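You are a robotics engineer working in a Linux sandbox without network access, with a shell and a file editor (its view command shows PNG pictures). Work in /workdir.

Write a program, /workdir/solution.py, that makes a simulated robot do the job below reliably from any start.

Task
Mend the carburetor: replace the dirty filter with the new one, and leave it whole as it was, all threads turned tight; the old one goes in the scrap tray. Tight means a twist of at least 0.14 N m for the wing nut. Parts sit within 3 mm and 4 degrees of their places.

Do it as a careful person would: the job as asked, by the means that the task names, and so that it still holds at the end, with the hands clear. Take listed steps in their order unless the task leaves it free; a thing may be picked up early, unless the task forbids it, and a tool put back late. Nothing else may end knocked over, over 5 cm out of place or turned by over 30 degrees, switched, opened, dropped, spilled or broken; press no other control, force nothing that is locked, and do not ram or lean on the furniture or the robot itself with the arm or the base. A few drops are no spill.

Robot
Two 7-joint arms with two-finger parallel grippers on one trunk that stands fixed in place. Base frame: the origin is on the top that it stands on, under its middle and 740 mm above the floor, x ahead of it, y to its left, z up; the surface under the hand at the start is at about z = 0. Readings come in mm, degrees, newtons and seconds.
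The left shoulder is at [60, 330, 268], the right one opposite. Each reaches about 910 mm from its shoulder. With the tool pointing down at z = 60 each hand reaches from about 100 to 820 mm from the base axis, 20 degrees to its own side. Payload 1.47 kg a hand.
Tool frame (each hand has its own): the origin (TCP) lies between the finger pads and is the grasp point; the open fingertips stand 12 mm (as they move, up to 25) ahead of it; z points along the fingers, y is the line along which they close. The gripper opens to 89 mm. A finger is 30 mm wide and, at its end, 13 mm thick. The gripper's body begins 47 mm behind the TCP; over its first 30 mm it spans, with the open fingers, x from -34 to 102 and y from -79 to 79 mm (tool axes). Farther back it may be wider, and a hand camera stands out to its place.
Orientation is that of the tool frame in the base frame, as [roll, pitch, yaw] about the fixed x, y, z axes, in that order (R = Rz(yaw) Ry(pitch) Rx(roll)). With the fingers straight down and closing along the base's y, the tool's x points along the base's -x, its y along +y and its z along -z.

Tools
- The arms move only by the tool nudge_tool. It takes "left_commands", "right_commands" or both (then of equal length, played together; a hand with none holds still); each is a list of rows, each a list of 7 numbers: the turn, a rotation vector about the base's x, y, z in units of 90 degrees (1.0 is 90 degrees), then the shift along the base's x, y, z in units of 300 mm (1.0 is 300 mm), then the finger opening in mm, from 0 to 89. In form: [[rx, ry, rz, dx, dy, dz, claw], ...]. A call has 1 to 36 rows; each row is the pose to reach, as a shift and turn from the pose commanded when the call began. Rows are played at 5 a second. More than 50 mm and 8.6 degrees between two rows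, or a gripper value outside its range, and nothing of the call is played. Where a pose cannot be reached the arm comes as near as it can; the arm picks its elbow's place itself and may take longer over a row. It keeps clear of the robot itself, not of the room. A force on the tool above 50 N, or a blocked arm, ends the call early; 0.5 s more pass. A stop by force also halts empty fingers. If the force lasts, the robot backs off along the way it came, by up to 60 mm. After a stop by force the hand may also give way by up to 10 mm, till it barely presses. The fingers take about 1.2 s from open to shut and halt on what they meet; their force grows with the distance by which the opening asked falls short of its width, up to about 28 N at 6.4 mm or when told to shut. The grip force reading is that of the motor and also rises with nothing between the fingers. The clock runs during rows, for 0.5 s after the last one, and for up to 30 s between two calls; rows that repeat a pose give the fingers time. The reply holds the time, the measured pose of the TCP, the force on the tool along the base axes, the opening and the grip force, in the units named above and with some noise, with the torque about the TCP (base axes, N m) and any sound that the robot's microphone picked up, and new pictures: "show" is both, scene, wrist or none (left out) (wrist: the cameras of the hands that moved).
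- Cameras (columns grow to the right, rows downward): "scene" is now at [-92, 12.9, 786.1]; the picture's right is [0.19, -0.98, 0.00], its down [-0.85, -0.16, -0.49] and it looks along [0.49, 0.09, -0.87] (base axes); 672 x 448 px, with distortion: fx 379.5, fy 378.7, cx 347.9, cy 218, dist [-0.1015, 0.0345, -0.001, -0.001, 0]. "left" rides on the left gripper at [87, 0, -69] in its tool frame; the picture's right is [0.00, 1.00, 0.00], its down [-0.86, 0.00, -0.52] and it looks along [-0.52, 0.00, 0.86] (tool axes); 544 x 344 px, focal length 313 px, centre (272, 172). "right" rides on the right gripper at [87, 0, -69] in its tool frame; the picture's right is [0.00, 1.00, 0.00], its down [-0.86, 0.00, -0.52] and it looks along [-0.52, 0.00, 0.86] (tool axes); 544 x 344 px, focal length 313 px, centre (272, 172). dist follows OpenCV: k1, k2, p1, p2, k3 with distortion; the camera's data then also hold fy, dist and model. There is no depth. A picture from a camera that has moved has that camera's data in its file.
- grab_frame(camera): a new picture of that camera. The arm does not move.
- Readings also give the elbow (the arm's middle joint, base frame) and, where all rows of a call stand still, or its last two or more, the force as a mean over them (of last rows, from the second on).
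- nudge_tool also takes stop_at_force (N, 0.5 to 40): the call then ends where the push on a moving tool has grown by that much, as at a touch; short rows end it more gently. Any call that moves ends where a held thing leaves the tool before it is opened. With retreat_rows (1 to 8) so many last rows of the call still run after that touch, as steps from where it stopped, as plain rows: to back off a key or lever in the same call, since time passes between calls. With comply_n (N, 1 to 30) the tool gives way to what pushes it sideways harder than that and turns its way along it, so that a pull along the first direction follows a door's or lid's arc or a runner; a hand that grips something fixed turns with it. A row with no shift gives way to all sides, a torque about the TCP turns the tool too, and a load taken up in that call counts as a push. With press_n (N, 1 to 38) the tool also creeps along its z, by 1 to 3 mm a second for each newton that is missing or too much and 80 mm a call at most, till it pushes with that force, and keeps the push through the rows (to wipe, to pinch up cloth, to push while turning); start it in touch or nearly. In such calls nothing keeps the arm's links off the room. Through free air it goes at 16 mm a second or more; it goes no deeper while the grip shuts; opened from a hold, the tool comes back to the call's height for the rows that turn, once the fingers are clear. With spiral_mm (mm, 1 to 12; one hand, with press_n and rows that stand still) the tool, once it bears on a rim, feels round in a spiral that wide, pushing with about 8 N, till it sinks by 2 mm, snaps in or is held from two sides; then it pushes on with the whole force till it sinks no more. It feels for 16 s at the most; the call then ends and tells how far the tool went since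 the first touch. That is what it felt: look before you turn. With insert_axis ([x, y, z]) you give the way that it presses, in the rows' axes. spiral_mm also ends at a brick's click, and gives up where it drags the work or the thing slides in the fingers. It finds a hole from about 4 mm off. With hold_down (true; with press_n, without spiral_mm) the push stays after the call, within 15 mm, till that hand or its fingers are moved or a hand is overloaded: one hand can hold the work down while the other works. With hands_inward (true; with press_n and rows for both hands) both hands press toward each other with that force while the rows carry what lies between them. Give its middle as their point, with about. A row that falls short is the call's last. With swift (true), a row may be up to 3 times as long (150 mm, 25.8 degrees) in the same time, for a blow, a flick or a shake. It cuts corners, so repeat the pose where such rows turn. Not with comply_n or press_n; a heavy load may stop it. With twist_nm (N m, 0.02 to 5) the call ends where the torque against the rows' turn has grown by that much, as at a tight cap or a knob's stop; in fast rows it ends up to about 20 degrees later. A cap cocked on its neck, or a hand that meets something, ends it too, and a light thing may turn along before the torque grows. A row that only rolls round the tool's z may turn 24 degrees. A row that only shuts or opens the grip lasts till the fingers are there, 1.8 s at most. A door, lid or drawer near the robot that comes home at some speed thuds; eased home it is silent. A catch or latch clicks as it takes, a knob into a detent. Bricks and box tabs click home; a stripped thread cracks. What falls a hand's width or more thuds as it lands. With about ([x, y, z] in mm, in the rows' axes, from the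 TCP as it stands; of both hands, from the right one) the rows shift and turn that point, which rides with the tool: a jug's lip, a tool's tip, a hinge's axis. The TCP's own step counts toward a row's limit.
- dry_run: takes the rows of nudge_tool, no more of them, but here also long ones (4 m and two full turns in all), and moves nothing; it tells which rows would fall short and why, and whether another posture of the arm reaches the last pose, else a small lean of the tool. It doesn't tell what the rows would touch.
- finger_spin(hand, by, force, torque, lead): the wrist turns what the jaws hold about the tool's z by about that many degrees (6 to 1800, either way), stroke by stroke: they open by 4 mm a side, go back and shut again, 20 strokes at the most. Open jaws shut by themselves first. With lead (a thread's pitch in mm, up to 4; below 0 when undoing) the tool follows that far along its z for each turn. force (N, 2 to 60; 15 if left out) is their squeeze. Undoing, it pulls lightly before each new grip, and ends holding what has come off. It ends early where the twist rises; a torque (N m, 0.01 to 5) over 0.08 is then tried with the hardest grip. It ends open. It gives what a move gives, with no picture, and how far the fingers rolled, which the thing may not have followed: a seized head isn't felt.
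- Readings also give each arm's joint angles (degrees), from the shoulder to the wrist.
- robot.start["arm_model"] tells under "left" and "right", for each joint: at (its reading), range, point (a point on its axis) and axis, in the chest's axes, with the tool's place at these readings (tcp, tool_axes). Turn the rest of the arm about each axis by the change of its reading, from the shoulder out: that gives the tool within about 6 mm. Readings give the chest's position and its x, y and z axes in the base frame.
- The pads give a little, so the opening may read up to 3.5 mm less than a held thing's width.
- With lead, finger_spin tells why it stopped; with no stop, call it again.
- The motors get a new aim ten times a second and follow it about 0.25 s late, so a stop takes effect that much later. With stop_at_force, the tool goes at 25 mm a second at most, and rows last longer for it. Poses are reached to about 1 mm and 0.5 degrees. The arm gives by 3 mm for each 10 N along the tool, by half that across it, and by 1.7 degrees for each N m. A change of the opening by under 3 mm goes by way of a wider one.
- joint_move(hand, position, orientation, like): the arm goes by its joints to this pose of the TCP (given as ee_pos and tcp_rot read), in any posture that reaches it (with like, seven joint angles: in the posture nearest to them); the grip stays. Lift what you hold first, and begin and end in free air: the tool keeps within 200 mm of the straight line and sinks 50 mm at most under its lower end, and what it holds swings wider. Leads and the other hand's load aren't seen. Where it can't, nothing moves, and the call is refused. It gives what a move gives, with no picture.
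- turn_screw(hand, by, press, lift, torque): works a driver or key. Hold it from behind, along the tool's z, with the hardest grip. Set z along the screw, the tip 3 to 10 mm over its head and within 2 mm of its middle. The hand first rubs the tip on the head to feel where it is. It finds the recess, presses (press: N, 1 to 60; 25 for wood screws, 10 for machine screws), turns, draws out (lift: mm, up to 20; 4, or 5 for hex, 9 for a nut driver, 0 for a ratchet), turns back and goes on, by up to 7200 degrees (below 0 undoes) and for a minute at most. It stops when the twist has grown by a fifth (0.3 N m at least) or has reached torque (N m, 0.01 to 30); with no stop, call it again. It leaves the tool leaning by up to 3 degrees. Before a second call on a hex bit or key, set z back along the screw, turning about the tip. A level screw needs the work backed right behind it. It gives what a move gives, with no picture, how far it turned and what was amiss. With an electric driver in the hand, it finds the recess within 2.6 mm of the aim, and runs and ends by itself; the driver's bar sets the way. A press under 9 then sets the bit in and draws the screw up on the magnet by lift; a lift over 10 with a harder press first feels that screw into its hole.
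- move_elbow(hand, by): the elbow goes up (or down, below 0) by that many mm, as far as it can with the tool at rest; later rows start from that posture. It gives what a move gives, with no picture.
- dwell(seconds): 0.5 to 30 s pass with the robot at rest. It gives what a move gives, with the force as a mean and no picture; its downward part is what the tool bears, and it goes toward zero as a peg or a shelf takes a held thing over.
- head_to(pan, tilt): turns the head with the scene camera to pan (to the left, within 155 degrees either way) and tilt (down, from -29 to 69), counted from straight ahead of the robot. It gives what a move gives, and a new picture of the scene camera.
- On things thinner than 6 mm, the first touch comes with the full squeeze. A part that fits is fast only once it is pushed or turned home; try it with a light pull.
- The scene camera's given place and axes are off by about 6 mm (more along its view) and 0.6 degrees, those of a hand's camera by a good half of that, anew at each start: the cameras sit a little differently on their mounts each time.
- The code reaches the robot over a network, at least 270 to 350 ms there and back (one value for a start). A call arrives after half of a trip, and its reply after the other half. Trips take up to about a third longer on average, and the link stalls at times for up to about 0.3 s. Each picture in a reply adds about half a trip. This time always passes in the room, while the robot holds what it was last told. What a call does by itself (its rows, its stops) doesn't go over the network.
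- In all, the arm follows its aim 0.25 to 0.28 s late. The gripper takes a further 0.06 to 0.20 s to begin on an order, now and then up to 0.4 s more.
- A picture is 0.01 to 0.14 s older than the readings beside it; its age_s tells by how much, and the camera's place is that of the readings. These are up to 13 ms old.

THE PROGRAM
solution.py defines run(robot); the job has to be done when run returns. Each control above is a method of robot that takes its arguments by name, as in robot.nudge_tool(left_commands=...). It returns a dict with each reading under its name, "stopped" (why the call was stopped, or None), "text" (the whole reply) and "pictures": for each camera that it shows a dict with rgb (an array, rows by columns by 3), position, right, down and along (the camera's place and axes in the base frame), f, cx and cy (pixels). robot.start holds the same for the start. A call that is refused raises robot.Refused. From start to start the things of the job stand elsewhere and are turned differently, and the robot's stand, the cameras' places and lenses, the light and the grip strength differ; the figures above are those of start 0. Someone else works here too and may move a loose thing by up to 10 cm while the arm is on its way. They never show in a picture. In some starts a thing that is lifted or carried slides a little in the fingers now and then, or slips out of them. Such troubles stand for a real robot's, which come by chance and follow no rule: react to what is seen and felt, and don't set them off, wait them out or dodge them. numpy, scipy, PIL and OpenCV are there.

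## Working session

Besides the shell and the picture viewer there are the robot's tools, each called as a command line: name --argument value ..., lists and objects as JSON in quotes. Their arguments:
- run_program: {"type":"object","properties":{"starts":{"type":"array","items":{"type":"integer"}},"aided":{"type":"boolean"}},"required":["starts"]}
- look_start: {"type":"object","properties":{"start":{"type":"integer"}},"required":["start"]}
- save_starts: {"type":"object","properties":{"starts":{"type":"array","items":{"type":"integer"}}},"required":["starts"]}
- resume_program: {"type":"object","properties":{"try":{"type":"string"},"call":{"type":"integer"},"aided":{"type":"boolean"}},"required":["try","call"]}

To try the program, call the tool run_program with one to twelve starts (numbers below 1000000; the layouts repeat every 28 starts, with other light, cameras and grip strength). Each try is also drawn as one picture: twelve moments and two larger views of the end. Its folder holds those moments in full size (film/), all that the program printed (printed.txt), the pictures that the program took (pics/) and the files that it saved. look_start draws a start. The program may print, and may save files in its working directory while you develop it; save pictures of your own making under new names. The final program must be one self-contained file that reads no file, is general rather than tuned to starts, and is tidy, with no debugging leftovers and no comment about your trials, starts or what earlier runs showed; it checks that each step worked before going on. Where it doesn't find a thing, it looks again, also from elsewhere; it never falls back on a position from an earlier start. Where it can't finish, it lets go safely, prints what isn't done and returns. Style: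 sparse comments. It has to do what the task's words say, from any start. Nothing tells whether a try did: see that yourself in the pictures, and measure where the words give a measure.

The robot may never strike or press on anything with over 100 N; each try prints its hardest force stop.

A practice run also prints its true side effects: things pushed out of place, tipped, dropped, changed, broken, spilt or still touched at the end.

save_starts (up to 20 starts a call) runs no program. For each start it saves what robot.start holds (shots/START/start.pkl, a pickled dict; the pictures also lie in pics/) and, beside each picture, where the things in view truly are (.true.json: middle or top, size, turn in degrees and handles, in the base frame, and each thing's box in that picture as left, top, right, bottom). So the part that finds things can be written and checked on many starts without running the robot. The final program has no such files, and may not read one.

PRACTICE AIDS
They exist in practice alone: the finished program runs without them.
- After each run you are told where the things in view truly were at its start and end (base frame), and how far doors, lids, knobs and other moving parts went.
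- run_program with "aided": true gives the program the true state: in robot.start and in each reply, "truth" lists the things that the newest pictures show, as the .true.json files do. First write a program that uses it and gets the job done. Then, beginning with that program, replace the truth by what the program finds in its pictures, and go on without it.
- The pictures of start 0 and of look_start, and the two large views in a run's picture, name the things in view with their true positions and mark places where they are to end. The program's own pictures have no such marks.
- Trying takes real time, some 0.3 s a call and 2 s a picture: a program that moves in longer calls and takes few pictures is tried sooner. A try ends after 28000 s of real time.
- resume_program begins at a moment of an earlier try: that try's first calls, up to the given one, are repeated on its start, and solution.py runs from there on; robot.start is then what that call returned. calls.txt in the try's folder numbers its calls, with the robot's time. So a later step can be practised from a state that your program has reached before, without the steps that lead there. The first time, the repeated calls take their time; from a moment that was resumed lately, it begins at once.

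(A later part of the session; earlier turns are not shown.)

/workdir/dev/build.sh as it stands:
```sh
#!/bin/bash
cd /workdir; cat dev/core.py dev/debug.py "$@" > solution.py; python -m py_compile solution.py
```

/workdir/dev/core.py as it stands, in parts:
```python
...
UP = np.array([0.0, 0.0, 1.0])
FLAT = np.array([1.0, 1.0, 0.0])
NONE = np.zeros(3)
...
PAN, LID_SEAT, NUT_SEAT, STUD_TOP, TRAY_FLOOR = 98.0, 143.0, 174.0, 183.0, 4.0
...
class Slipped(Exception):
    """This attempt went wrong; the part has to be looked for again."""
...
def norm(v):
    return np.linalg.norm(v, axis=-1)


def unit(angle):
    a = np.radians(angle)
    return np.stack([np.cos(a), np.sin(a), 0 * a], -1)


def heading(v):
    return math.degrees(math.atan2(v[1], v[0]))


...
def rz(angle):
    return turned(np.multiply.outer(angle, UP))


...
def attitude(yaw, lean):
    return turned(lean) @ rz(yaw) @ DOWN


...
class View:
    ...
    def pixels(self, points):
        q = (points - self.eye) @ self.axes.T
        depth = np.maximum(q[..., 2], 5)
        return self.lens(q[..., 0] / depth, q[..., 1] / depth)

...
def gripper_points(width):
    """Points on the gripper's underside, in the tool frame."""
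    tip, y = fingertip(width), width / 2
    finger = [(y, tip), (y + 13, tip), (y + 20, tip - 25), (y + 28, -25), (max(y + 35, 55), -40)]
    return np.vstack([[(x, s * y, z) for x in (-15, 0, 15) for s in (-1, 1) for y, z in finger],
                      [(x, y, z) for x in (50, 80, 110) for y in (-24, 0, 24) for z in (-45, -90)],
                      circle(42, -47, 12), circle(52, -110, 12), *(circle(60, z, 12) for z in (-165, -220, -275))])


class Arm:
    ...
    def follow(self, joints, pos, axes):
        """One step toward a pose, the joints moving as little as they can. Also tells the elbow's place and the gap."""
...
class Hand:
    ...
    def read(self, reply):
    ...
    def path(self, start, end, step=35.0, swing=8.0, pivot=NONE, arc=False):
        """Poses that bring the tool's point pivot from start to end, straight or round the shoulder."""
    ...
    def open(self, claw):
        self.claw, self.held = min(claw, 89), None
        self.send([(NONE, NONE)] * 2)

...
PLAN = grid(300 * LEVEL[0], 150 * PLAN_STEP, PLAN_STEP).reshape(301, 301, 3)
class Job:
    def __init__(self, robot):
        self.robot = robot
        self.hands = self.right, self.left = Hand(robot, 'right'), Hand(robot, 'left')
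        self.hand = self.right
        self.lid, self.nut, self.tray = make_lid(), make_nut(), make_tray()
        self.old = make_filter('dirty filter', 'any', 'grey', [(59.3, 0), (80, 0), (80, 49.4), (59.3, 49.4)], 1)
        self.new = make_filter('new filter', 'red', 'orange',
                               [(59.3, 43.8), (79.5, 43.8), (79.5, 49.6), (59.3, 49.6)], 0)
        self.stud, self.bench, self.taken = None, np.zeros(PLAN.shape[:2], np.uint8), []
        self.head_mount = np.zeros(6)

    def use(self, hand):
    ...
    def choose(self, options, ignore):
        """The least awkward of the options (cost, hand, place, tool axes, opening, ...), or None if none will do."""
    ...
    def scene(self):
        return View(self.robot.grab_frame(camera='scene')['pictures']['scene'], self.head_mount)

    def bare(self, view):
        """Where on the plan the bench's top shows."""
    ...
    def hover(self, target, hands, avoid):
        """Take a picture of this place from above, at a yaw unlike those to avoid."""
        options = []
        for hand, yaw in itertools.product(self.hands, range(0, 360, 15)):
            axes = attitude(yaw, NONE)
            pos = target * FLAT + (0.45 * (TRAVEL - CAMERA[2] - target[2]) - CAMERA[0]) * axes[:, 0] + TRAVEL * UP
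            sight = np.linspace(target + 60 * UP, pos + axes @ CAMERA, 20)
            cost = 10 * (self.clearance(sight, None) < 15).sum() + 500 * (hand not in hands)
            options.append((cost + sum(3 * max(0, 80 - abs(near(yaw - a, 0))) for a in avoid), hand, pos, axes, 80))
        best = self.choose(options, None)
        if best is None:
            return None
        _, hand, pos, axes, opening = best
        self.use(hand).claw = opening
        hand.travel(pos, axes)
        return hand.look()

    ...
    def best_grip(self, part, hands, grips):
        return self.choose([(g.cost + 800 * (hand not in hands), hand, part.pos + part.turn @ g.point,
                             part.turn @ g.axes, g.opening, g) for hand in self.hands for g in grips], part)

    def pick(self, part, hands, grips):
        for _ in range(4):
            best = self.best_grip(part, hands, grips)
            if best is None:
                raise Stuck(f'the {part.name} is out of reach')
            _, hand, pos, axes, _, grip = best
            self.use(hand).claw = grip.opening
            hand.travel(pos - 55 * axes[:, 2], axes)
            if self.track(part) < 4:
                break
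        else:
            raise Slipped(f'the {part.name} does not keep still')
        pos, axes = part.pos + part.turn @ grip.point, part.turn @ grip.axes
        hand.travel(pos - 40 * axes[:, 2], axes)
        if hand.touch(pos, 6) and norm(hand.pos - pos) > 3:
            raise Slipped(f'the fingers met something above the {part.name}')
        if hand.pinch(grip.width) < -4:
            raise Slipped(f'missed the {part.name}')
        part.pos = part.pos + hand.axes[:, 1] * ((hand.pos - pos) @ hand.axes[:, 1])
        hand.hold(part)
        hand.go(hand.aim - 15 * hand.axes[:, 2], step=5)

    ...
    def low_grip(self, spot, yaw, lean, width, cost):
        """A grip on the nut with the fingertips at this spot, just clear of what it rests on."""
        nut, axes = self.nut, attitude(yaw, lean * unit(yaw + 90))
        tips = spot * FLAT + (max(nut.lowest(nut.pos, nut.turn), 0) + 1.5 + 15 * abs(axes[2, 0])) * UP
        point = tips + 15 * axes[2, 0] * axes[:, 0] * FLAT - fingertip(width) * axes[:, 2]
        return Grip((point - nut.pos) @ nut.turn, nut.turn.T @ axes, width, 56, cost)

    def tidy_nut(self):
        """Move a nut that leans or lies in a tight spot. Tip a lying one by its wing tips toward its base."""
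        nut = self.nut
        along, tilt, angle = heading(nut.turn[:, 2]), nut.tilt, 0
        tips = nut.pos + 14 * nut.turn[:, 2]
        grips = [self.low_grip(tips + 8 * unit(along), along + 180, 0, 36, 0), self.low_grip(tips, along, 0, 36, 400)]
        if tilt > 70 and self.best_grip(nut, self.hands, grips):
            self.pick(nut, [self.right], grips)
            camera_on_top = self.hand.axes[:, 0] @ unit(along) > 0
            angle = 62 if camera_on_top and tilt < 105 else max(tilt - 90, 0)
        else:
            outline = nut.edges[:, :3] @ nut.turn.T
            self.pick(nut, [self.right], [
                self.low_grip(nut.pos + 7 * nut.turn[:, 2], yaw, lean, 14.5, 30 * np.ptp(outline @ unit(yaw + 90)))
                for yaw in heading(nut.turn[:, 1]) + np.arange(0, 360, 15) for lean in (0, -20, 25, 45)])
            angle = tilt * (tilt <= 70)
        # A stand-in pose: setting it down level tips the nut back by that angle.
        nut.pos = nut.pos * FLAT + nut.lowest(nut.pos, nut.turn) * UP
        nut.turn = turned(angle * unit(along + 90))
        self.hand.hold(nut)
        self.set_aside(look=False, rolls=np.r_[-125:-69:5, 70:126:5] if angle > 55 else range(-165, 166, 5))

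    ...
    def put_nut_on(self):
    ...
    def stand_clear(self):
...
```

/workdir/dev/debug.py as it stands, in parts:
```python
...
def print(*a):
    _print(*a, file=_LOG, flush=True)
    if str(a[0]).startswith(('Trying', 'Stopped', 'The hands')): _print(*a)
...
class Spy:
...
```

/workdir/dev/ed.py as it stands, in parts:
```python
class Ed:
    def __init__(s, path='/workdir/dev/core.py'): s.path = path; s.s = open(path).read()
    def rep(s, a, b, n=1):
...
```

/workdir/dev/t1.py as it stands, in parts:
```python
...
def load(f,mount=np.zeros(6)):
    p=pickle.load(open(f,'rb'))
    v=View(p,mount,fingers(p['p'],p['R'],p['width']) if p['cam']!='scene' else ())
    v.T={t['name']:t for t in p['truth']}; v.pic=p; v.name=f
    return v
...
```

View /workdir/dev/v.png

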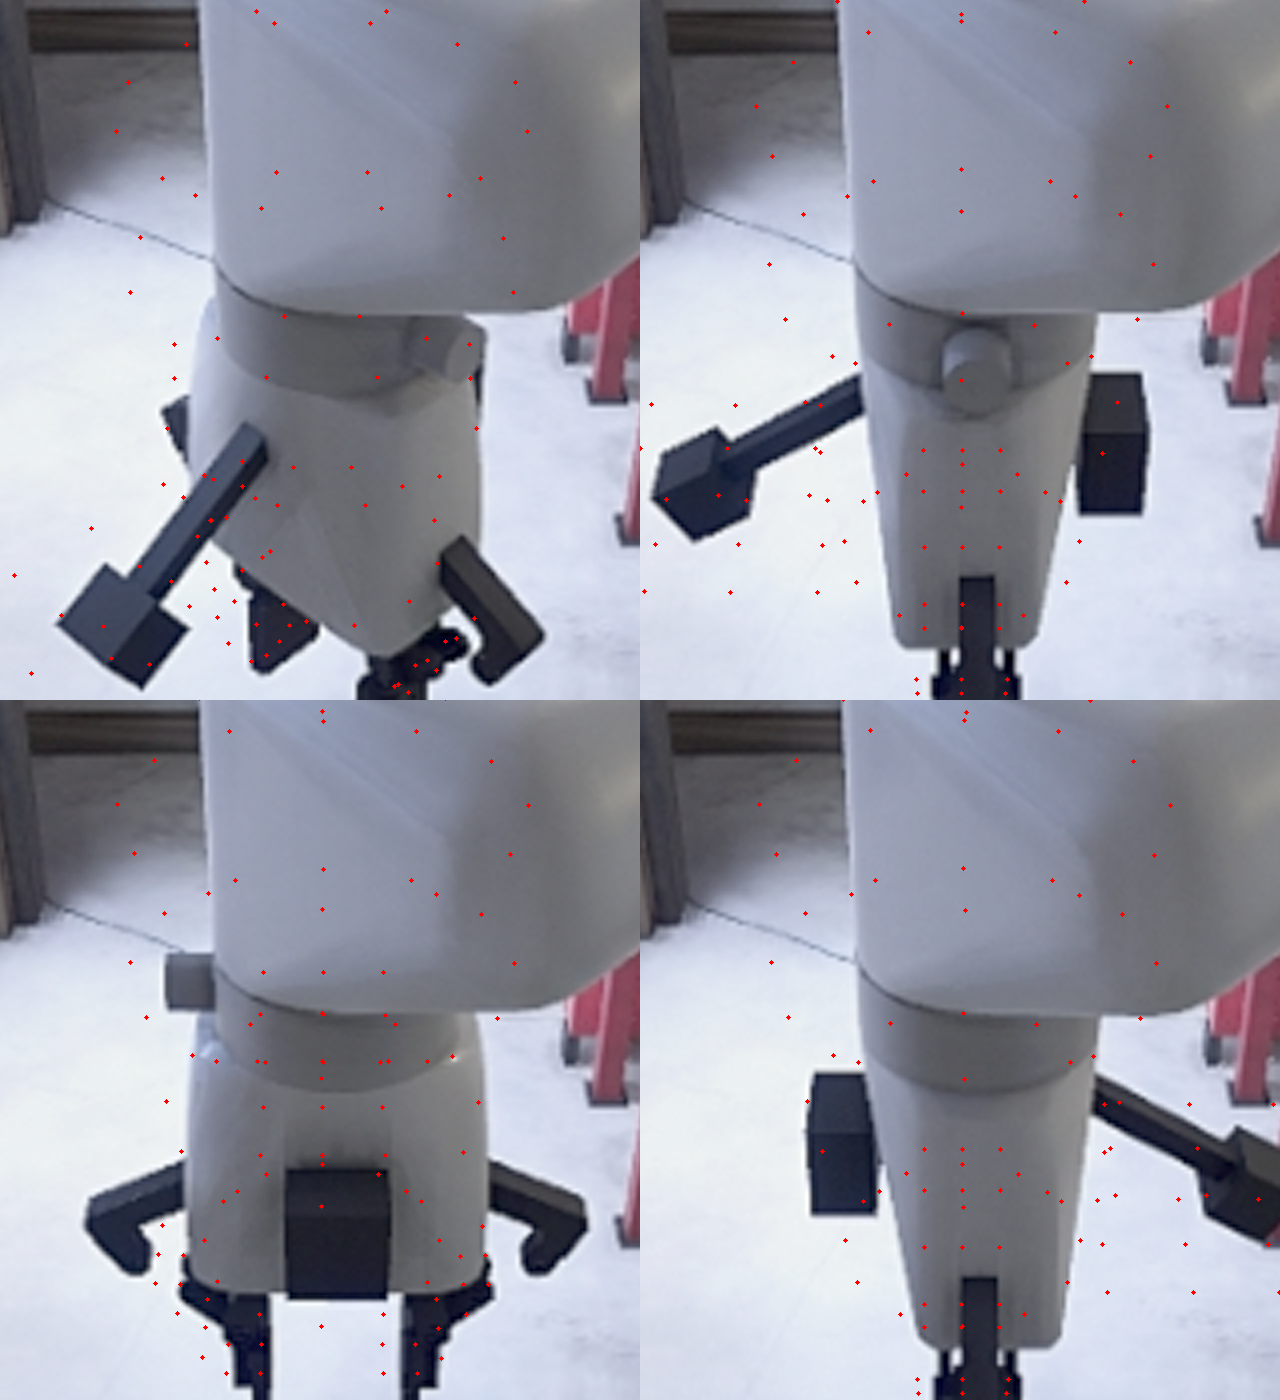

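```bash
cd /workdir; cat > dev/t21.py <<'E'
import sys, pickle; sys.path.insert(0,'dev')
from core import *
np.set_printoptions(precision=1,suppress=True)
D={}
for k,(ox,oy) in {0:(0,0),1:(640,0),3:(0,700),4:(640,700)}.items():
    d=pickle.load(open(f'runs/035_start0/side{k}.pkl','rb')); v=View(d['p'])
    cx,cy=v.pixels(d['pos']+110*UP); cx,cy=int(cx*4),int(cy*4)
    D[k]=(d,v,ox-(cx-320),oy-(cy-400))
def px(k,p):
    d,v,ox,oy=D[k]; q=(np.array(p)@d['axes'].T+d['pos']-v.eye)@v.axes.T
    x,y=q[0]/q[2],q[1]/q[2]; k1,k2,p1,p2,k3=v.dist; r2=x*x+y*y; g=1+r2*(k1+r2*k2)
    return np.array([(x*g*v.focal[0]+v.centre[0]+.5)*4+ox,(y*g*v.focal[1]+v.centre[1]+.5)*4+oy])
for k in D: print(k,D[k][0]['axes'].T.round(2).tolist())
def solve(name,obs,x0):
    r=least_squares(lambda p:np.concatenate([px(k,p*np.array(s))-o for k,s,o in obs]),x0); print(name,r.x,r.fun)
# y axis: k=1 -> which sign faces the camera?
s1=-np.sign(D[1][0]['axes'][0,1]); s4=-np.sign(D[4][0]['axes'][0,1]); l3=np.sign(D[3][0]['axes'][1,1])
solve('box top',[(1,(1,s1,1),(1149,432)),(1,(1,-s1,1),(1141,374)),(4,(1,s4,1),(806,1131)),(3,(1,l3,1),(284,1215)),(3,(1,-l3,1),(392,1215))],[-60,15,-120])
solve('box bottom',[(1,(1,s1,1),(1143,515)),(4,(1,s4,1),(811,1215)),(3,(1,l3,1),(286,1299)),(3,(1,-l3,1),(390,1299))],[-60,15,-90])
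for name,a,b in (('knuckle out',(86,1224),(588,1224)),('knuckle low',(140,1274),(540,1274)),('body low',(186,1290),(487,1290)),('link',(180,1298),(492,1298))):
    r=least_squares(lambda p:np.concatenate([px(3,(-5,l3*p[0],p[1]))-a,px(3,(-5,-l3*p[0],p[1]))-b]),[70,-60]); print(name,r.x,r.fun)
r=least_squares(lambda p:px(3,(0,l3*p[0],p[1]))-(166,985),[50,-160]); print('plug',r.x,l3)
E
python dev/t21.py
```

```text
0 [[-0.71, 0.71, -0.0], [0.71, 0.71, -0.0], [0.0, -0.0, -1.0]]
1 [[0.0, 1.0, -0.0], [1.0, -0.0, -0.0], [-0.0, -0.0, -1.0]]
3 [[1.0, -0.0, -0.0], [-0.0, -1.0, -0.0], [-0.0, 0.0, -1.0]]
4 [[0.0, -1.0, -0.0], [-1.0, -0.0, 0.0], [-0.0, 0.0, -1.0]]
box top [ -57.3   16.  -110.8] [-10.6  -0.4 -11.3  -1.8 -19.3  -0.8 -15.2   1.1 -17.1   1.5]
box bottom [-56.3  16.5 -74.5] [-14.7   0.5 -14.5  -0.7 -16.3  -0.1 -16.1   0.3]
knuckle out [ 88.  -59.5] [-14.6  -0.8 -14.6   0.8]
knuckle low [ 72.  -35.2] [-17.7  -0.7 -17.7   0.7]
body low [ 54.6 -27.2] [-14.3  -0.5 -14.3   0.5]
link [ 56.8 -23.1] [-13.8  -0.6 -13.8   0.5]
plug [  49.4 -156.6] -1.0
```

```bash
cd /workdir; cat dev/ed.py; python - <<'E'
s=open('dev/core.py').read()
def rep(a,b):
    global s
    assert s.count(a)==1,(s.count(a),a)
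    s=s.replace(a,b)
rep("""    return np.vstack([[(x, s * y, z) for x in (-15, 0, 15) for s in (-1, 1) for y, z in finger],
                      [(x, y, z) for x in (50, 80, 110) for y in (-24, 0, 24) for z in (-45, -90)],
""","""    return np.vstack([[(x, s * y, z) for x in (-15, 0, 15) for s in (-1, 1) for y, z in finger],
                      [(x, y, -60) for x in (-8, 8) for y in (-86, 86)], [(-59, y, -78) for y in (-18, 0, 18)],
                      [(x, y, z) for x in (50, 80, 110) for y in (-24, 0, 24) for z in (-45, -90)],
""")
rep('''"""Points on the gripper's underside, in the tool frame."""''','''"""Points on the hand's underside, in the tool frame: fingers, knuckles, the box at its back, camera, body."""''')
rep("""        self.stud, self.bench, self.taken = None, np.zeros(PLAN.shape[:2], np.uint8), []
        self.head_mount = np.zeros(6)
""","""        self.stud, self.bench, self.head_mount = None, np.zeros(PLAN.shape[:2], np.uint8), np.zeros(6)
        self.taken, self.blocked = [], []       # spots and grips not to try again
""")
rep("""        return self.choose([(g.cost + 800 * (hand not in hands), hand, part.pos + part.turn @ g.point,
                             part.turn @ g.axes, g.opening, g) for hand in self.hands for g in grips], part)
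""","""        options = []
        for grip in grips:
            pos, axes = part.pos + part.turn @ grip.point, part.turn @ grip.axes
            if not any(norm(pos - p) < 12 and (axes * a).sum() > 2.6 for p, a in self.blocked):
                options += [(grip.cost + 800 * (hand not in hands), hand, pos, axes, grip.opening, grip)
                            for hand in self.hands]
        return self.choose(options, part)
""")
rep("""            raise Slipped(f'the fingers met something above the {part.name}')
""","""            self.blocked.append((pos, axes))
            raise Slipped(f'the hand met something above the {part.name}')
""")
open('dev/core.py','w').write(s)
E
awk 'length>120' dev/core.py; grep -l free_spot dev/t*.py; sed -n 1,60p dev/t14.py
```

```text
class Ed:
    def __init__(s, path='/workdir/dev/core.py'): s.path = path; s.s = open(path).read()
    def rep(s, a, b, n=1):
        assert s.s.count(a) == n, (s.s.count(a), a)
        s.s = s.s.replace(a, b)
    def block(s, start, end, new):
        a = s.s.index(start); b = s.s.index(end, a)
        s.s = s.s[:a] + new + s.s[b:]
    def save(s): open(s.path, 'w').write(s.s)
dev/t11.py
import sys, time; sys.path.insert(0, '/workdir/dev')
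from ov import *
class R:
    start = pickle.load(open('/workdir/shots/0/start.pkl', 'rb'))
j = Job(R); j.stud = np.array([300., 130, 0]); j.lid.pos = np.array([400., -400, 0]); j.tray.pos = j.stud + [-20, 280, 0]
for h in j.hands:
    pos, yaw = h.shoulder * FLAT + 410 * unit(-35 * h.sign) + 380 * UP, -105.0 * h.sign
    q = np.array([25, -20, -48, 105, -15, 90, -96.])
    for _ in range(30): q, el, gap = h.arm.follow(q, pos, attitude(yaw, NONE))
    print(h.side, q, el, gap); h.joints, h.aim, h.yaw, h.lean = q, pos, yaw, NONE
t0 = time.time()
for x in range(330, 20, -40):
    row = []
    for y in range(0, -440, -40):
        p = np.array([x, y, 0.])
        if norm(p) < 140 or norm(p - [60, -330, 0]) < 150 or norm(p - j.stud) < 165: row.append('    .'); continue
        j.new.pos = p; b = j.best_grip(j.new, [j.right], j.new.grips)
        row.append('    X' if b is None else f'{b[1].side[0]}{b[1].strain(b[2], b[3]):4.0f}')
    print(x, ' '.join(row))
print(time.time() - t0)
```

```bash
cd /workdir; cat dev/t11.py; cat > dev/t22.py <<'E'
import sys, time, pickle, importlib; sys.path.insert(0, '/workdir/dev')
C = importlib.import_module(sys.argv[1]); globals().update({k: v for k, v in vars(C).items() if not k.startswith('__')})
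class R:
    start = pickle.load(open('/workdir/shots/0/start.pkl', 'rb'))
j = Job(R); j.stud = np.array([300., 30, 0]); j.lid.pos = j.stud + LID_SEAT * UP; j.tray.pos = j.stud + [-20, 280, 0]; j.old.pos = j.tray.pos + 4 * UP; j.new.pos = j.stud + PAN * UP
for h in j.hands:
    pos, yaw = h.shoulder * FLAT + 410 * unit(-35 * h.sign) + 380 * UP, -105.0 * h.sign
    q = np.array([25, -20, -48, 105, -15, 90, -96.])
    for _ in range(30): q, el, gap = h.arm.follow(q, pos, attitude(yaw, NONE))
    h.joints, h.aim, h.yaw, h.lean = q, pos, yaw, NONE
nut = j.nut
for r in (95, 105, 113, 120, 130, 140, 150, 165, 180):
    row = []
    for a in range(-170, 31, 25):
        cell = ''
        for w in (0, 60, 120):
            nut.pos, nut.turn = j.stud + r * unit(a), rz(a + w)
            if j.best_grip(nut, [j.right], nut.grips): cell += 'R'; continue
            outline = nut.edges[:, :3] @ nut.turn.T
            g = [j.low_grip(nut.pos + 7 * nut.turn[:, 2], yaw, lean, 14.5, 30 * np.ptp(outline @ unit(yaw + 90)))
                for yaw in heading(nut.turn[:, 1]) + np.arange(0, 360, 15) for lean in (0, -20, 25, 45)]
            b = j.best_grip(nut, [j.right], g)
            cell += 'x' if b is None else 'l' if b[1].side == 'right' else 'L'
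        row.append(cell)
    print(r, ' '.join(row), flush=True)
E
(python dev/t22.py core_v3 > /tmp/a.txt &  python dev/t22.py core > /tmp/b.txt; wait); paste /tmp/a.txt /tmp/b.txt
```

```text
import sys, json, pickle; sys.path.insert(0, '/workdir/dev')
from ov import *
class R:
    def __init__(s, st): s.start = st
    def grab_frame(s, camera): return s.start
imgs = []
for n in range(28):
    st = pickle.load(open(f'/workdir/shots/{n}/start.pkl', 'rb'))
    import glob
    tr = json.load(open(glob.glob(f'/workdir/shots/{n}/pics/*scene.true.json')[0]))
    tr = {t['name']: t for t in (tr if isinstance(tr, list) else tr['things'])}
    if 'new filter' not in tr or 'air cleaner top' not in tr: print(n, 'hidden', list(tr)); continue
    j = Job(R(st))
    j.stud = np.array(tr['air cleaner top']['centre'], float) * FLAT
    j.lid.pos = j.stud + LID_SEAT * UP; j.old.pos = j.stud + PAN * UP
    j.new.pos = np.array(tr['new filter']['centre'], float) * FLAT; j.tray.pos = j.stud + [-20, 280, 0]
    j.nut.pos = j.free_spot(j.nut); j.lid.pos = j.free_spot(j.lid)
    sh = j.right.shoulder * FLAT
    print(n, j.stud[1], 'new', j.new.pos[:2], 'nut', j.nut.pos[:2], 'lid', j.lid.pos[:2], f'gaps nut-new {norm(j.nut.pos - j.new.pos) - 99:.0f} nut-lid {norm(j.nut.pos - j.lid.pos) - 105:.0f} lid-new {norm(j.lid.pos - j.new.pos) - 166:.0f} reach {norm(j.nut.pos - sh):.0f} {norm(j.lid.pos - sh):.0f} away {norm(j.nut.pos - j.stud):.0f} {norm(j.lid.pos - j.stud):.0f}')
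95 xxx xxx xxx xxx xxx xxx xxx xxx xxx	95 xxx xxx xxx xxx xxx xxx xxx xxx xxx
105 xxx xxx xxx xxx xxx xxx xxx xxx xxx	105 xxx xxx xxx xxx xxx xxx xxx xxx xxx
113 xxx LLL LLL lll lll lll lll lll lll	113 xxx xxx xxx xxx xxx xxx xxx xxx xxx
120 xxx LLL LLL lll lll lll lll lll lll	120 xxx LLL LLL lll lll lll lll lll lll
130 xxx LLL LLL lll lll lll lll lll lll	130 xxx LLL LLL lll lll lll lll lll lll
140 lll lll lll lll lll lll lll lll lll	140 lll lLl lll lll lll lll lll lll lll
150 lRR RRR RRR RRR RRR RRR RRR RRR RRR	150 lll Rll Rll Rll Rll Rll Rll Rll Rll
165 lRR RRR RRR RRR RRR RRR RRR RRR RRR	165 lRR RRR RRR RRR RRR RRR RRR RRR RRR
180 lRR RRR RRR RRR RRR RRR RRR RRR RRR	180 llR RRR RRR RRR RRR RRR RRR RRR RRR
```

```bash
cd /workdir; sed -i 's/for lean in (0, -20, 25, 45)\])/for lean in (0, -20, -30, 25, 45)])/' dev/core.py; sed -i 's/for lean in (0, -20, 25, 45)\]/for lean in (0, -20, -30, 25, 45)]/; s/(95, 105, 113, 120, 130, 140, 150, 165, 180)/(95, 100, 105, 113, 120, 130, 140, 150)/' dev/t22.py; grep -n 'lean in (0' dev/core.py; python dev/t22.py core; python dev/t11.py
```

```text
166:             for a in range(0, 360, 15) for side in (-90, 90) for lean in (0, -20, 20)]
1017:                for yaw in heading(nut.turn[:, 1]) + np.arange(0, 360, 15) for lean in (0, -20, -30, 25, 45)])
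95 xxx xxx xxx xxx xxx xxx xxx xxx xxx
100 xxx xxx xxx xxx xxx xxx xxx xxx xxx
105 xxx LLL LLL lll lll lll lll lll lll
113 xxx LLL LLL lll lll lll lll lll lll
120 xxx LLL LLL lll lll lll lll lll lll
130 xxx LLL LLL lll lll lll lll lll lll
140 lll lLl lll lll lll lll lll lll lll
150 lll Rll Rll Rll Rll Rll Rll Rll Rll
0 80.0 new [353. -87.] nut [480. -10.] lid [ 405. -305.] gaps nut-new 50 nut-lid 199 lid-new 58 reach 528 346 away 201 399
1 30.0 new [ 249. -228.] nut [ 395. -165.] lid [ 395. -430.] gaps nut-new 60 nut-lid 160 lid-new 83 reach 373 350 away 217 470
2 130.0 new [ 201. -141.] nut [ 395. -235.] lid [405. -75.] gaps nut-new 117 nut-lid 55 lid-new 48 reach 348 429 away 377 230
3 30.0 new [ 292. -227.] nut [ 415. -130.] lid [ 400. -425.] gaps nut-new 58 nut-lid 190 lid-new 60 reach 407 353 away 197 466
4 30.0 new [ 285. -148.] nut [ 440. -150.] lid [ 410. -340.] gaps nut-new 56 nut-lid 87 lid-new 63 reach 420 350 away 228 386
5 30.0 new [ 282. -168.] nut [ 435. -135.] lid [ 415. -350.] gaps nut-new 58 nut-lid 111 lid-new 59 reach 423 356 away 213 397
6 130.0 new [ 216. -120.] nut [ 390. -220.] lid [415. -60.] gaps nut-new 102 nut-lid 57 lid-new 42 reach 348 446 away 361 222
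7 130.0 new [ 208. -161.] nut [ 400. -235.] lid [410. -70.] gaps nut-new 107 nut-lid 60 lid-new 56 reach 353 436 away 378 228
8 80.0 new [ 302. -143.] nut [440. -65.] lid [ 405. -345.] gaps nut-new 60 nut-lid 177 lid-new 61 reach 463 345 away 202 438
9 130.0 new [ 180. -174.] nut [ 400. -250.] lid [390. -85.] gaps nut-new 134 nut-lid 60 lid-new 62 reach 349 411 away 393 233
10 30.0 new [ 351. -178.] nut [ 410. -305.] lid [ 390. -455.] gaps nut-new 41 nut-lid 46 lid-new 114 reach 351 353 away 353 493
11 80.0 new [ 307. -162.] nut [435. -65.] lid [ 405. -365.] gaps nut-new 62 nut-lid 196 lid-new 59 reach 459 347 away 198 457
12 30.0 new [ 323. -172.] nut [460. -90.] lid [ 395. -430.] gaps nut-new 61 nut-lid 241 lid-new 102 reach 466 350 away 200 470
13 30.0 new [ 329. -165.] nut [470. -90.] lid [ 395. -430.] gaps nut-new 61 nut-lid 243 lid-new 107 reach 475 350 away 208 470
14 30.0 new [ 238. -242.] nut [ 395. -180.] lid [ 400. -415.] gaps nut-new 70 nut-lid 130 lid-new 71 reach 367 350 away 230 456
15 30.0 new [ 309. -193.] nut [ 445. -110.] lid [ 390. -445.] gaps nut-new 60 nut-lid 234 lid-new 99 reach 443 349 away 202 483
16 30.0 new [ 368. -196.] nut [470. -80.] lid [ 390. -445.] gaps nut-new 55 nut-lid 269 lid-new 84 reach 480 349 away 202 483
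17 30.0 new [ 354. -144.] nut [480. -70.] lid [ 410. -360.] gaps nut-new 47 nut-lid 193 lid-new 57 reach 494 351 away 206 405
18 80.0 new [ 325. -187.] nut [430. -70.] lid [ 405. -395.] gaps nut-new 58 nut-lid 221 lid-new 57 reach 452 351 away 198 486
19 30.0 new [ 334. -272.] nut [ 405. -135.] lid [ 435. -460.] gaps nut-new 55 nut-lid 221 lid-new 47 reach 396 397 away 196 508
20 30.0 new [ 209. -193.] nut [ 410. -325.] lid [ 415. -160.] gaps nut-new 141 nut-lid 60 lid-new 43 reach 350 394 away 372 222
21 30.0 new [ 296. -294.] nut [ 400. -415.] lid [ 435. -140.] gaps nut-new 61 nut-lid 172 lid-new 41 reach 350 420 away 456 217
22 130.0 new [ 167. -151.] nut [ 400. -255.] lid [385. -85.] gaps nut-new 156 nut-lid 66 lid-new 62 reach 348 407 away 398 231
23 30.0 new [ 326. -239.] nut [ 430. -120.] lid [ 410. -450.] gaps nut-new 59 nut-lid 226 lid-new 61 reach 425 370 away 198 492
24 30.0 new [ 310. -204.] nut [ 440. -115.] lid [ 395. -430.] gaps nut-new 59 nut-lid 213 lid-new 75 reach 437 350 away 202 470
25 30.0 new [ 370. -288.] nut [ 405. -135.] lid [ 435. -470.] gaps nut-new 58 nut-lid 231 lid-new 27 reach 396 400 away 196 518
26 30.0 new [ 133. -163.] nut [ 410. -350.] lid [ 385. -185.] gaps nut-new 235 nut-lid 62 lid-new 87 reach 351 356 away 396 231
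27 80.0 new [ 392. -186.] nut [455. -40.] lid [ 415. -405.] gaps nut-new 60 nut-lid 262 lid-new 54 reach 490 363 away 196 498
```

```bash
cd /workdir; grep -n '^calibrate' runs/034_start100/log.txt; cat > dev/x_nut.py <<'E'

def run(robot):
    r = Spy(robot); job = Job(r); nut = job.nut; h = job.right
    job.right.mount = np.array(MOUNT); job.left.mount = np.array(MOUNTL); job.stud = np.array(STUD)
    job.lid.pos = job.stud + LID_SEAT * UP; job.old.pos = np.array(OLD); job.new.pos = job.stud + PAN * UP; job.tray.pos = job.stud + [-20, 280, 0]
    job.nut.pos = np.array(NUT); job.bare(job.scene())
    try: job.put_nut_on()
    except (Stuck, Slipped) as e: print('Stopped', e)
    job.stand_clear()
E
sed -n 165,182p runs/033_start100/calls.txt
```

```text
18:calibrate  right mount [0.39, -0.68, -5.04, 0.29, 0.12, 0.07] stud [299.69, 30.57, 0.0]
149:calibrate  left mount [0.46, -1.66, -3.78, 0.05, 0.16, 0.08] stud [299.69, 30.57, 0.0]
165 346.7 s nudge_tool
166 348.7 s nudge_tool
167 350.4 s nudge_tool
168 352.9 s nudge_tool
169 357.1 s nudge_tool
170 357.4 s grab_frame
171 359.1 s nudge_tool
172 359.4 s grab_frame
173 362.6 s nudge_tool
174 365.2 s nudge_tool
175 367.0 s nudge_tool
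176 368.6 s nudge_tool
177 370.2 s nudge_tool
178 370.5 s grab_frame
179 373.6 s nudge_tool
180 373.9 s grab_frame
181 376.7 s nudge_tool
182 378.9 s nudge_tool
```

```bash
cd /workdir; cat > dev/cfg.py <<'E'

MOUNT = [0.39, -0.68, -5.04, 0.29, 0.12, 0.07]; MOUNTL = [0.46, -1.66, -3.78, 0.05, 0.16, 0.08]; STUD = [299.69, 30.57, 0.0]; OLD = [280., 309, 4]; NEW = [300., 30, 98]; NUT = [384., -86, 0]
SEED = 3; ROUNDS = 6; MODES = ['near']
E
bash dev/build.sh dev/cfg.py dev/x_nut.py
```

```text
(no output)
```

resume_program --try "033_start100" --call 199 --aided true

```text
start 100: the program ran to its end; ended at 638 s after 99 calls; force stops 0; side effects: none; picture: runs/036_start100/film.png
truly, at the start (base frame, mm): new filter middle [368.0, -196.0, 25.0], turned -109.0 degrees; air cleaner top middle [300.0, 30.0, 159.0], turned 90.0 degrees; wing nut middle [300.0, 30.0, 184.0], turned 90.0 degrees; dirty filter middle [300.0, 30.0, 123.0], turned 90.0 degrees; air scrap top [280.0, 310.0, 4.0], turned 90.0 degrees
truly, at the end (base frame, mm): new filter middle [301.0, 29.0, 123.0], turned -110.0 degrees; air cleaner top middle [301.0, 30.0, 158.0], turned 90.0 degrees; wing nut middle [300.0, 30.0, 183.0], turned 26.0 degrees; dirty filter middle [280.0, 310.0, 29.0], turned -2.0 degrees; air scrap top [280.0, 310.0, 4.0], turned 90.0 degrees
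```

```bash
cd /workdir; head -75 runs/036_start100/log.txt | cut -c1-200
```

```text
  pic 0 scene
  . r nudge 3  [399.9, -144.3, 260.3] a-255 l0 w 80.3 F [-0.4  0.3 -1. ] Mz 0.0 j3 6 j7 102 el 25 t 408.6
  pic 1 right
  search wing nut [383.8 -85.    0. ] t0 e0.71 c1.00 s1.00 sc0.18 | [383.9 -84.9   0. ] t0 e0.71 c1.00 s1.00 sc0.18 | [382.7 -10.7 157.7] t51 e0.31 c1.00 s1.00 sc0.11 1.0s
settle True wing nut [383.8 -85.    0. ] yaw -94 tilt 0.0 e0.71 c1.00 s1.00 TRUE [384.0, -86.0, 10.0] yaw -94.0 tilt 0 err [-0.2  1.  -0.5]
find  wing nut [383.8 -85.    0. ] yaw -94 tilt 0.0 e0.71 c1.00 s1.00 TRUE [384.0, -86.0, 10.0] yaw -94.0 tilt 0 err [-0.2  1.  -0.5]
  . r nudge 4  [384.7, -84.6, 260.1] a-274 l0 w 48.4 F [-0.4  0.4  0.4] Mz 0.0 j3 14 j7 128 el 38 t 411.6
  . r nudge 7  [385.0, -84.1, 82.8] a-274 l0 w 48.4 F [-0.4  0.4  0.6] Mz 0.02 j3 16 j7 132 el 114 t 413.9
   pred 0 el 113 vs 114 dq [ 1  0 -1  1  1  0 -1]
  pic 2 right
track 1.0 wing nut [383.2 -85.8   0. ] yaw -95 tilt 0.0 e0.83 c0.96 s1.00 TRUE [384.0, -86.0, 10.0] yaw -94.0 tilt 0 err [-0.8  0.2 -0.5]
  . r nudge 2  [384.1, -85.1, 67.7] a-275 l0 w 48.4 F [ 0.4  0.2 -0.9] Mz 0.01 j3 16 j7 134 el 126 t 415.9
  . r nudge 10 {'stop_at_force': 6} [383.6, -85.3, 27.2] a-275 l0 w 48.4 F [ 0.4 -0.2 -0.2] Mz -0.03 j3 14 j7 137 el 155 t 418.6
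  . r nudge 2  [383.5, -85.4, 27.2] a-275 l0 w 14.3 F [ 0.1  0.1 -0.1] Mz 0.02 j3 14 j7 137 el 155 t 420.7
  . r nudge 5  [383.2, -84.8, 42.3] a-275 l0 w 14.3 F [ 0.8  0.5 -0.5] Mz 0.0 j3 15 j7 136 el 146 t 422.5
  . r nudge 8  [383.7, -85.9, 259.9] a-275 l0 w 14.3 F [-0.2  0.6  0.5] Mz 0.02 j3 15 j7 129 el 35 t 425.0
  . r nudge 35  [300.4, 30.6, 260.6] a-4 l0 w 14.3 F [-0.7 -0.7 -0.1] Mz 0.01 j3 8 j7 -121 el 63 t 432.9
   pred 0 el 63 vs 63 dq [ 3  0 -2  0 -1  0  0]
  pic 3 right
check_hold  wing nut [302.1  31.1 229.6] yaw 176 tilt 1.2 e0.77 c1.00 s1.00 TRUE [300.0, 31.0, 243.0] yaw 176.0 tilt 0 err [ 1.9  0.  -3.9] off [-1.7  0.5 31. ]
  . r nudge 3  [298.3, 30.4, 222.4] a-4 l0 w 14.3 F [ 0.9 -0.4 -1.6] Mz -0.03 j3 8 j7 -120 el 66 t 435.1
  pic 4 right
check_hold  wing nut [299.2  31.1 192. ] yaw 176 tilt 0.3 e0.72 c1.00 s1.00 TRUE [298.0, 30.0, 205.0] yaw 176.0 tilt 0 err [ 1.2  1.1 -3.5] off [-0.9  0.7 30.4]
  . r nudge 14 {'stop_at_force': 3} [299.3, 30.0, 209.5] a-4 l0 w 14.3 F [ 1.2 -1.4 -1. ] Mz -0.03 j3 8 j7 -120 el 71 t 438.8
     >> stopped in row 9 (right hand): the force on the tool changed by as much as was asked; the commanded pose now lies on the row's line, as far along as the tool got
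lower -3.4 wing nut [300.2  30.6 179.1] yaw 176 tilt 0.2 e0.72 c1.00 s1.00 TRUE [300.0, 30.0, 191.0] yaw 176.0 tilt 0 err [ 0.2  0.6 -2.4]
  . r nudge 2  [298.2, 30.8, 214.8] a-4 l0 w 14.3 F [-0.2  0.2 -0.2] Mz 0.03 j3 8 j7 -120 el 69 t 440.0
  . r nudge 2  [302.1, 30.0, 215.1] a-4 l0 w 14.3 F [0.6 0.6 0.2] Mz -0.01 j3 8 j7 -121 el 68 t 441.2
  . r nudge 11 {'stop_at_force': 3} [302.1, 30.1, 210.8] a-4 l0 w 14.3 F [-0.1 -0.3  0.3] Mz 0.0 j3 8 j7 -121 el 71 t 443.2
     >> stopped in row 6 (right hand): the force on the tool changed by as much as was asked; the commanded pose now lies on the row's line, as far along as the tool got
lower 1.3 wing nut [299.7  31.  183.8] yaw 176 tilt 0.2 e0.72 c1.00 s1.00 TRUE [303.0, 30.0, 193.0] yaw 176.0 tilt 0 err [-3.3  0.9  0.3]
  . r nudge 35 {'press_n': 3} [300.2, 30.5, 208.7] a-274 l0 w 14.3 F [-4.2 -4.2  3.5] Mz 0.02 j3 24 j7 148 el 62 t 451.0
  . r nudge 9 {'stop_at_force': 3.5} [300.2, 30.6, 208.7] a-274 l1 w 14.3 F [-2.6 -2.5  2.9] Mz 0.04 j3 24 j7 148 el 64 t 452.7
     >> stopped in row 4 (right hand): the force on the tool changed by as much as was asked; the commanded pose now lies on the row's line, as far along as the tool got
  . r nudge 9 {'stop_at_force': 3.5} [300.3, 30.6, 208.7] a-274 l1 w 14.3 F [-1.9 -3.2  1.8] Mz 0.03 j3 24 j7 148 el 68 t 454.4
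     >> stopped in row 4 (right hand): the force on the tool changed by as much as was asked; the commanded pose now lies on the row's line, as far along as the tool got
  . r nudge 9 {'stop_at_force': 3.5} [300.3, 30.7, 208.7] a-274 l1 w 14.3 F [-3.2 -3.2  1.7] Mz 0.04 j3 24 j7 148 el 68 t 455.9
     >> stopped in row 4 (right hand): the force on the tool changed by as much as was asked; the commanded pose now lies on the row's line, as far along as the tool got
  . r nudge 2  [300.3, 30.6, 208.7] a-274 l1 w 14.3 F [-4.2 -4.4  2.2] Mz 0.02 j3 24 j7 148 el 67 t 457.2
nut_holds True wing nut [299.2  29.4 180.4] yaw -94 tilt 0.7 e0.72 c1.00 s1.00 TRUE [300.0, 30.0, 191.0] yaw -93.0 tilt 0 err [-0.7 -0.6 -1.1]
  . r nudge 2  [300.2, 30.6, 208.6] a-274 l1 w 47.5 F [-0.2 -0.1 -0.2] Mz 0.02 j3 24 j7 148 el 67 t 459.4
  . r nudge 2  [300.2, 30.5, 208.6] a-274 l1 w 69.7 F [-0.2  0.   0.1] Mz 0.0 j3 24 j7 148 el 67 t 461.1
  . r nudge 2  [301.4, 31.4, 230.6] a-274 l0 w 69.7 F [-0.8  0.8  1. ] Mz -0.04 j3 24 j7 148 el 57 t 462.3
  pic 5 right
nut_on_stud True wing nut [299.5  31.1 179.4] yaw 87 tilt 0.0 e0.77 c0.97 s1.00 TRUE [300.0, 30.0, 191.0] yaw -93.0 tilt 0 err [-0.5  1.1 -2.1]
  . r nudge 2  [300.6, 31.9, 260.0] a-274 l0 w 47.5 F [-1.  -0.3  0.9] Mz 0.02 j3 23 j7 147 el 51 t 464.4
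  . r nudge 24  [300.7, 31.4, 260.0] a-93 l0 w 47.5 F [-0.7 -0.2  0.1] Mz 0.03 j3 14 j7 -33 el 59 t 470.0
  . r nudge 2  [300.7, 31.6, 232.0] a-93 l0 w 47.5 F [-0.4 -0.4  0.5] Mz 0.0 j3 14 j7 -32 el 67 t 471.2
   pred 0 el 63 vs 67 dq [ 2  0 -2  1  0 -1  0]
  . r nudge 7 {'stop_at_force': 6} [300.1, 31.2, 206.4] a-93 l0 w 47.5 F [-0.4 -1.  -1. ] Mz 0.02 j3 14 j7 -32 el 69 t 473.4
  . r nudge 2  [300.1, 31.1, 206.4] a-93 l0 w 14.3 F [ 0.1 -0.4  0. ] Mz 0.02 j3 14 j7 -32 el 69 t 475.4
  . r nudge 14 {'twist_nm': 0.15} [299.7, 29.1, 206.0] a-273 l0 w 14.3 F [-1.2 -5.   0.6] Mz 0.04 j3 24 j7 147 el 63 t 479.1
  . r nudge 2  [299.7, 29.1, 206.0] a-273 l0 w 48.1 F [ 0.1 -0.2  0. ] Mz 0.0 j3 24 j7 148 el 62 t 481.3
  . r nudge 10  [300.5, 30.5, 206.5] a-93 l0 w 48.1 F [ 0.6  0.7 -0.5] Mz 0.03 j3 17 j7 -32 el 69 t 484.1
  . r nudge 2  [300.1, 30.5, 206.4] a-93 l0 w 14.1 F [-1.1 -0.1  0.1] Mz 0.01 j3 17 j7 -32 el 69 t 486.2
  . r nudge 13 {'twist_nm': 0.15} [300.0, 29.5, 205.7] a-273 l0 w 14.1 F [-1.  -5.1  1.4] Mz 0.0 j3 27 j7 147 el 63 t 489.8
  . r nudge 2  [300.0, 29.4, 205.7] a-273 l0 w 48.0 F [-0.  -0.1 -0.1] Mz 0.0 j3 27 j7 147 el 63 t 492.0
  . r nudge 10  [300.2, 30.9, 205.8] a-93 l0 w 48.0 F [-0.2 -0.1  0.6] Mz 0.0 j3 19 j7 -32 el 67 t 494.8
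  . r nudge 2  [300.0, 30.9, 205.7] a-93 l0 w 14.4 F [-0.3  0.1 -0.1] Mz -0.01 j3 19 j7 -32 el 67 t 496.8
  . r nudge 13 {'twist_nm': 0.15} [299.8, 29.1, 205.1] a-273 l0 w 14.4 F [ 0.1 -3.4  1.3] Mz 0.04 j3 29 j7 146 el 62 t 500.3
  . r nudge 2  [299.8, 29.1, 205.1] a-273 l0 w 47.8 F [-0.2  0.  -0. ] Mz 0.01 j3 29 j7 147 el 62 t 502.5
  . r nudge 10  [300.0, 32.0, 204.7] a-93 l0 w 47.8 F [-0.2 -0.2 -0.6] Mz -0.04 j3 21 j7 -32 el 66 t 505.3
  . r nudge 2  [300.4, 32.0, 204.7] a-93 l0 w 14.5 F [ 0.4 -0.1  0. ] Mz 0.04 j3 21 j7 -32 el 66 t 507.3
  . r nudge 13 {'twist_nm': 0.15} [300.0, 28.3, 204.2] a-273 l0 w 14.5 F [ 0.3 -6.8  2.1] Mz 0.06 j3 31 j7 146 el 55 t 510.8
  . r nudge 2  [300.0, 28.2, 204.2] a-273 l0 w 47.9 F [ 0.1 -0.2 -0.1] Mz 0.0 j3 31 j7 146 el 57 t 513.0
  . r nudge 10  [299.8, 32.0, 204.5] a-93 l0 w 47.9 F [ 0.3  0.3 -0.6] Mz -0.02 j3 22 j7 -33 el 66 t 515.8
  . r nudge 2  [300.2, 31.9, 204.3] a-93 l0 w 14.4 F [ 0.7  0.  -0.1] Mz -0.01 j3 22 j7 -32 el 66 t 517.8
  . r nudge 13 {'twist_nm': 0.15} [300.1, 28.4, 203.8] a-273 l0 w 14.4 F [ 0.4 -6.5  2.4] Mz 0.04 j3 32 j7 146 el 58 t 521.3
  . r nudge 2  [300.0, 28.4, 203.8] a-273 l0 w 47.9 F [ 0.1  0.1 -0.3] Mz -0.01 j3 32 j7 146 el 59 t 523.5
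  . r nudge 10  [299.6, 32.0, 203.7] a-93 l0 w 47.9 F [1.2 0.7 0.2] Mz 0.05 j3 23 j7 -33 el 67 t 526.3
  . r nudge 2  [300.2, 31.9, 203.6] a-93 l0 w 14.6 F [ 1.2  0.2 -0.2] Mz 0.02 j3 23 j7 -32 el 67 t 528.3
  . r nudge 13 {'twist_nm': 0.15} [300.0, 28.1, 203.2] a-273 l0 w 14.6 F [ 0.3 -6.   2.4] Mz 0.02 j3 33 j7 146 el 57 t 531.7
  . r nudge 2  [300.0, 28.1, 203.2] a-273 l0 w 48.0 F [ 0.5 -0.1 -0.2] Mz 0.04 j3 33 j7 146 el 57 t 534.0
  . r nudge 10  [299.4, 32.3, 203.3] a-93 l0 w 48.0 F [-0.5  0.6 -0.2] Mz -0.06 j3 24 j7 -33 el 66 t 536.8
  . r nudge 2  [300.2, 31.9, 203.2] a-93 l0 w 14.4 F [1.5 0.1 0.1] Mz 0.05 j3 24 j7 -32 el 66 t 538.9
```

resume_program --try "033_start100" --call 226 --aided true

```text
start 100: the program ran to its end; ended at 687 s after 97 calls; force stops 0; side effects: none; picture: runs/037_start100/film.png
truly, at the start (base frame, mm): new filter middle [368.0, -196.0, 25.0], turned -109.0 degrees; air cleaner top middle [300.0, 30.0, 159.0], turned 90.0 degrees; wing nut middle [300.0, 30.0, 184.0], turned 90.0 degrees; dirty filter middle [300.0, 30.0, 123.0], turned 90.0 degrees; air scrap top [280.0, 310.0, 4.0], turned 90.0 degrees
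truly, at the end (base frame, mm): new filter middle [300.0, 29.0, 123.0], turned -110.0 degrees; air cleaner top middle [300.0, 30.0, 158.0], turned 91.0 degrees; wing nut middle [300.0, 30.0, 183.0], turned 26.0 degrees; dirty filter middle [280.0, 310.0, 29.0], turned -2.0 degrees; air scrap top [280.0, 310.0, 4.0], turned 90.0 degrees
```

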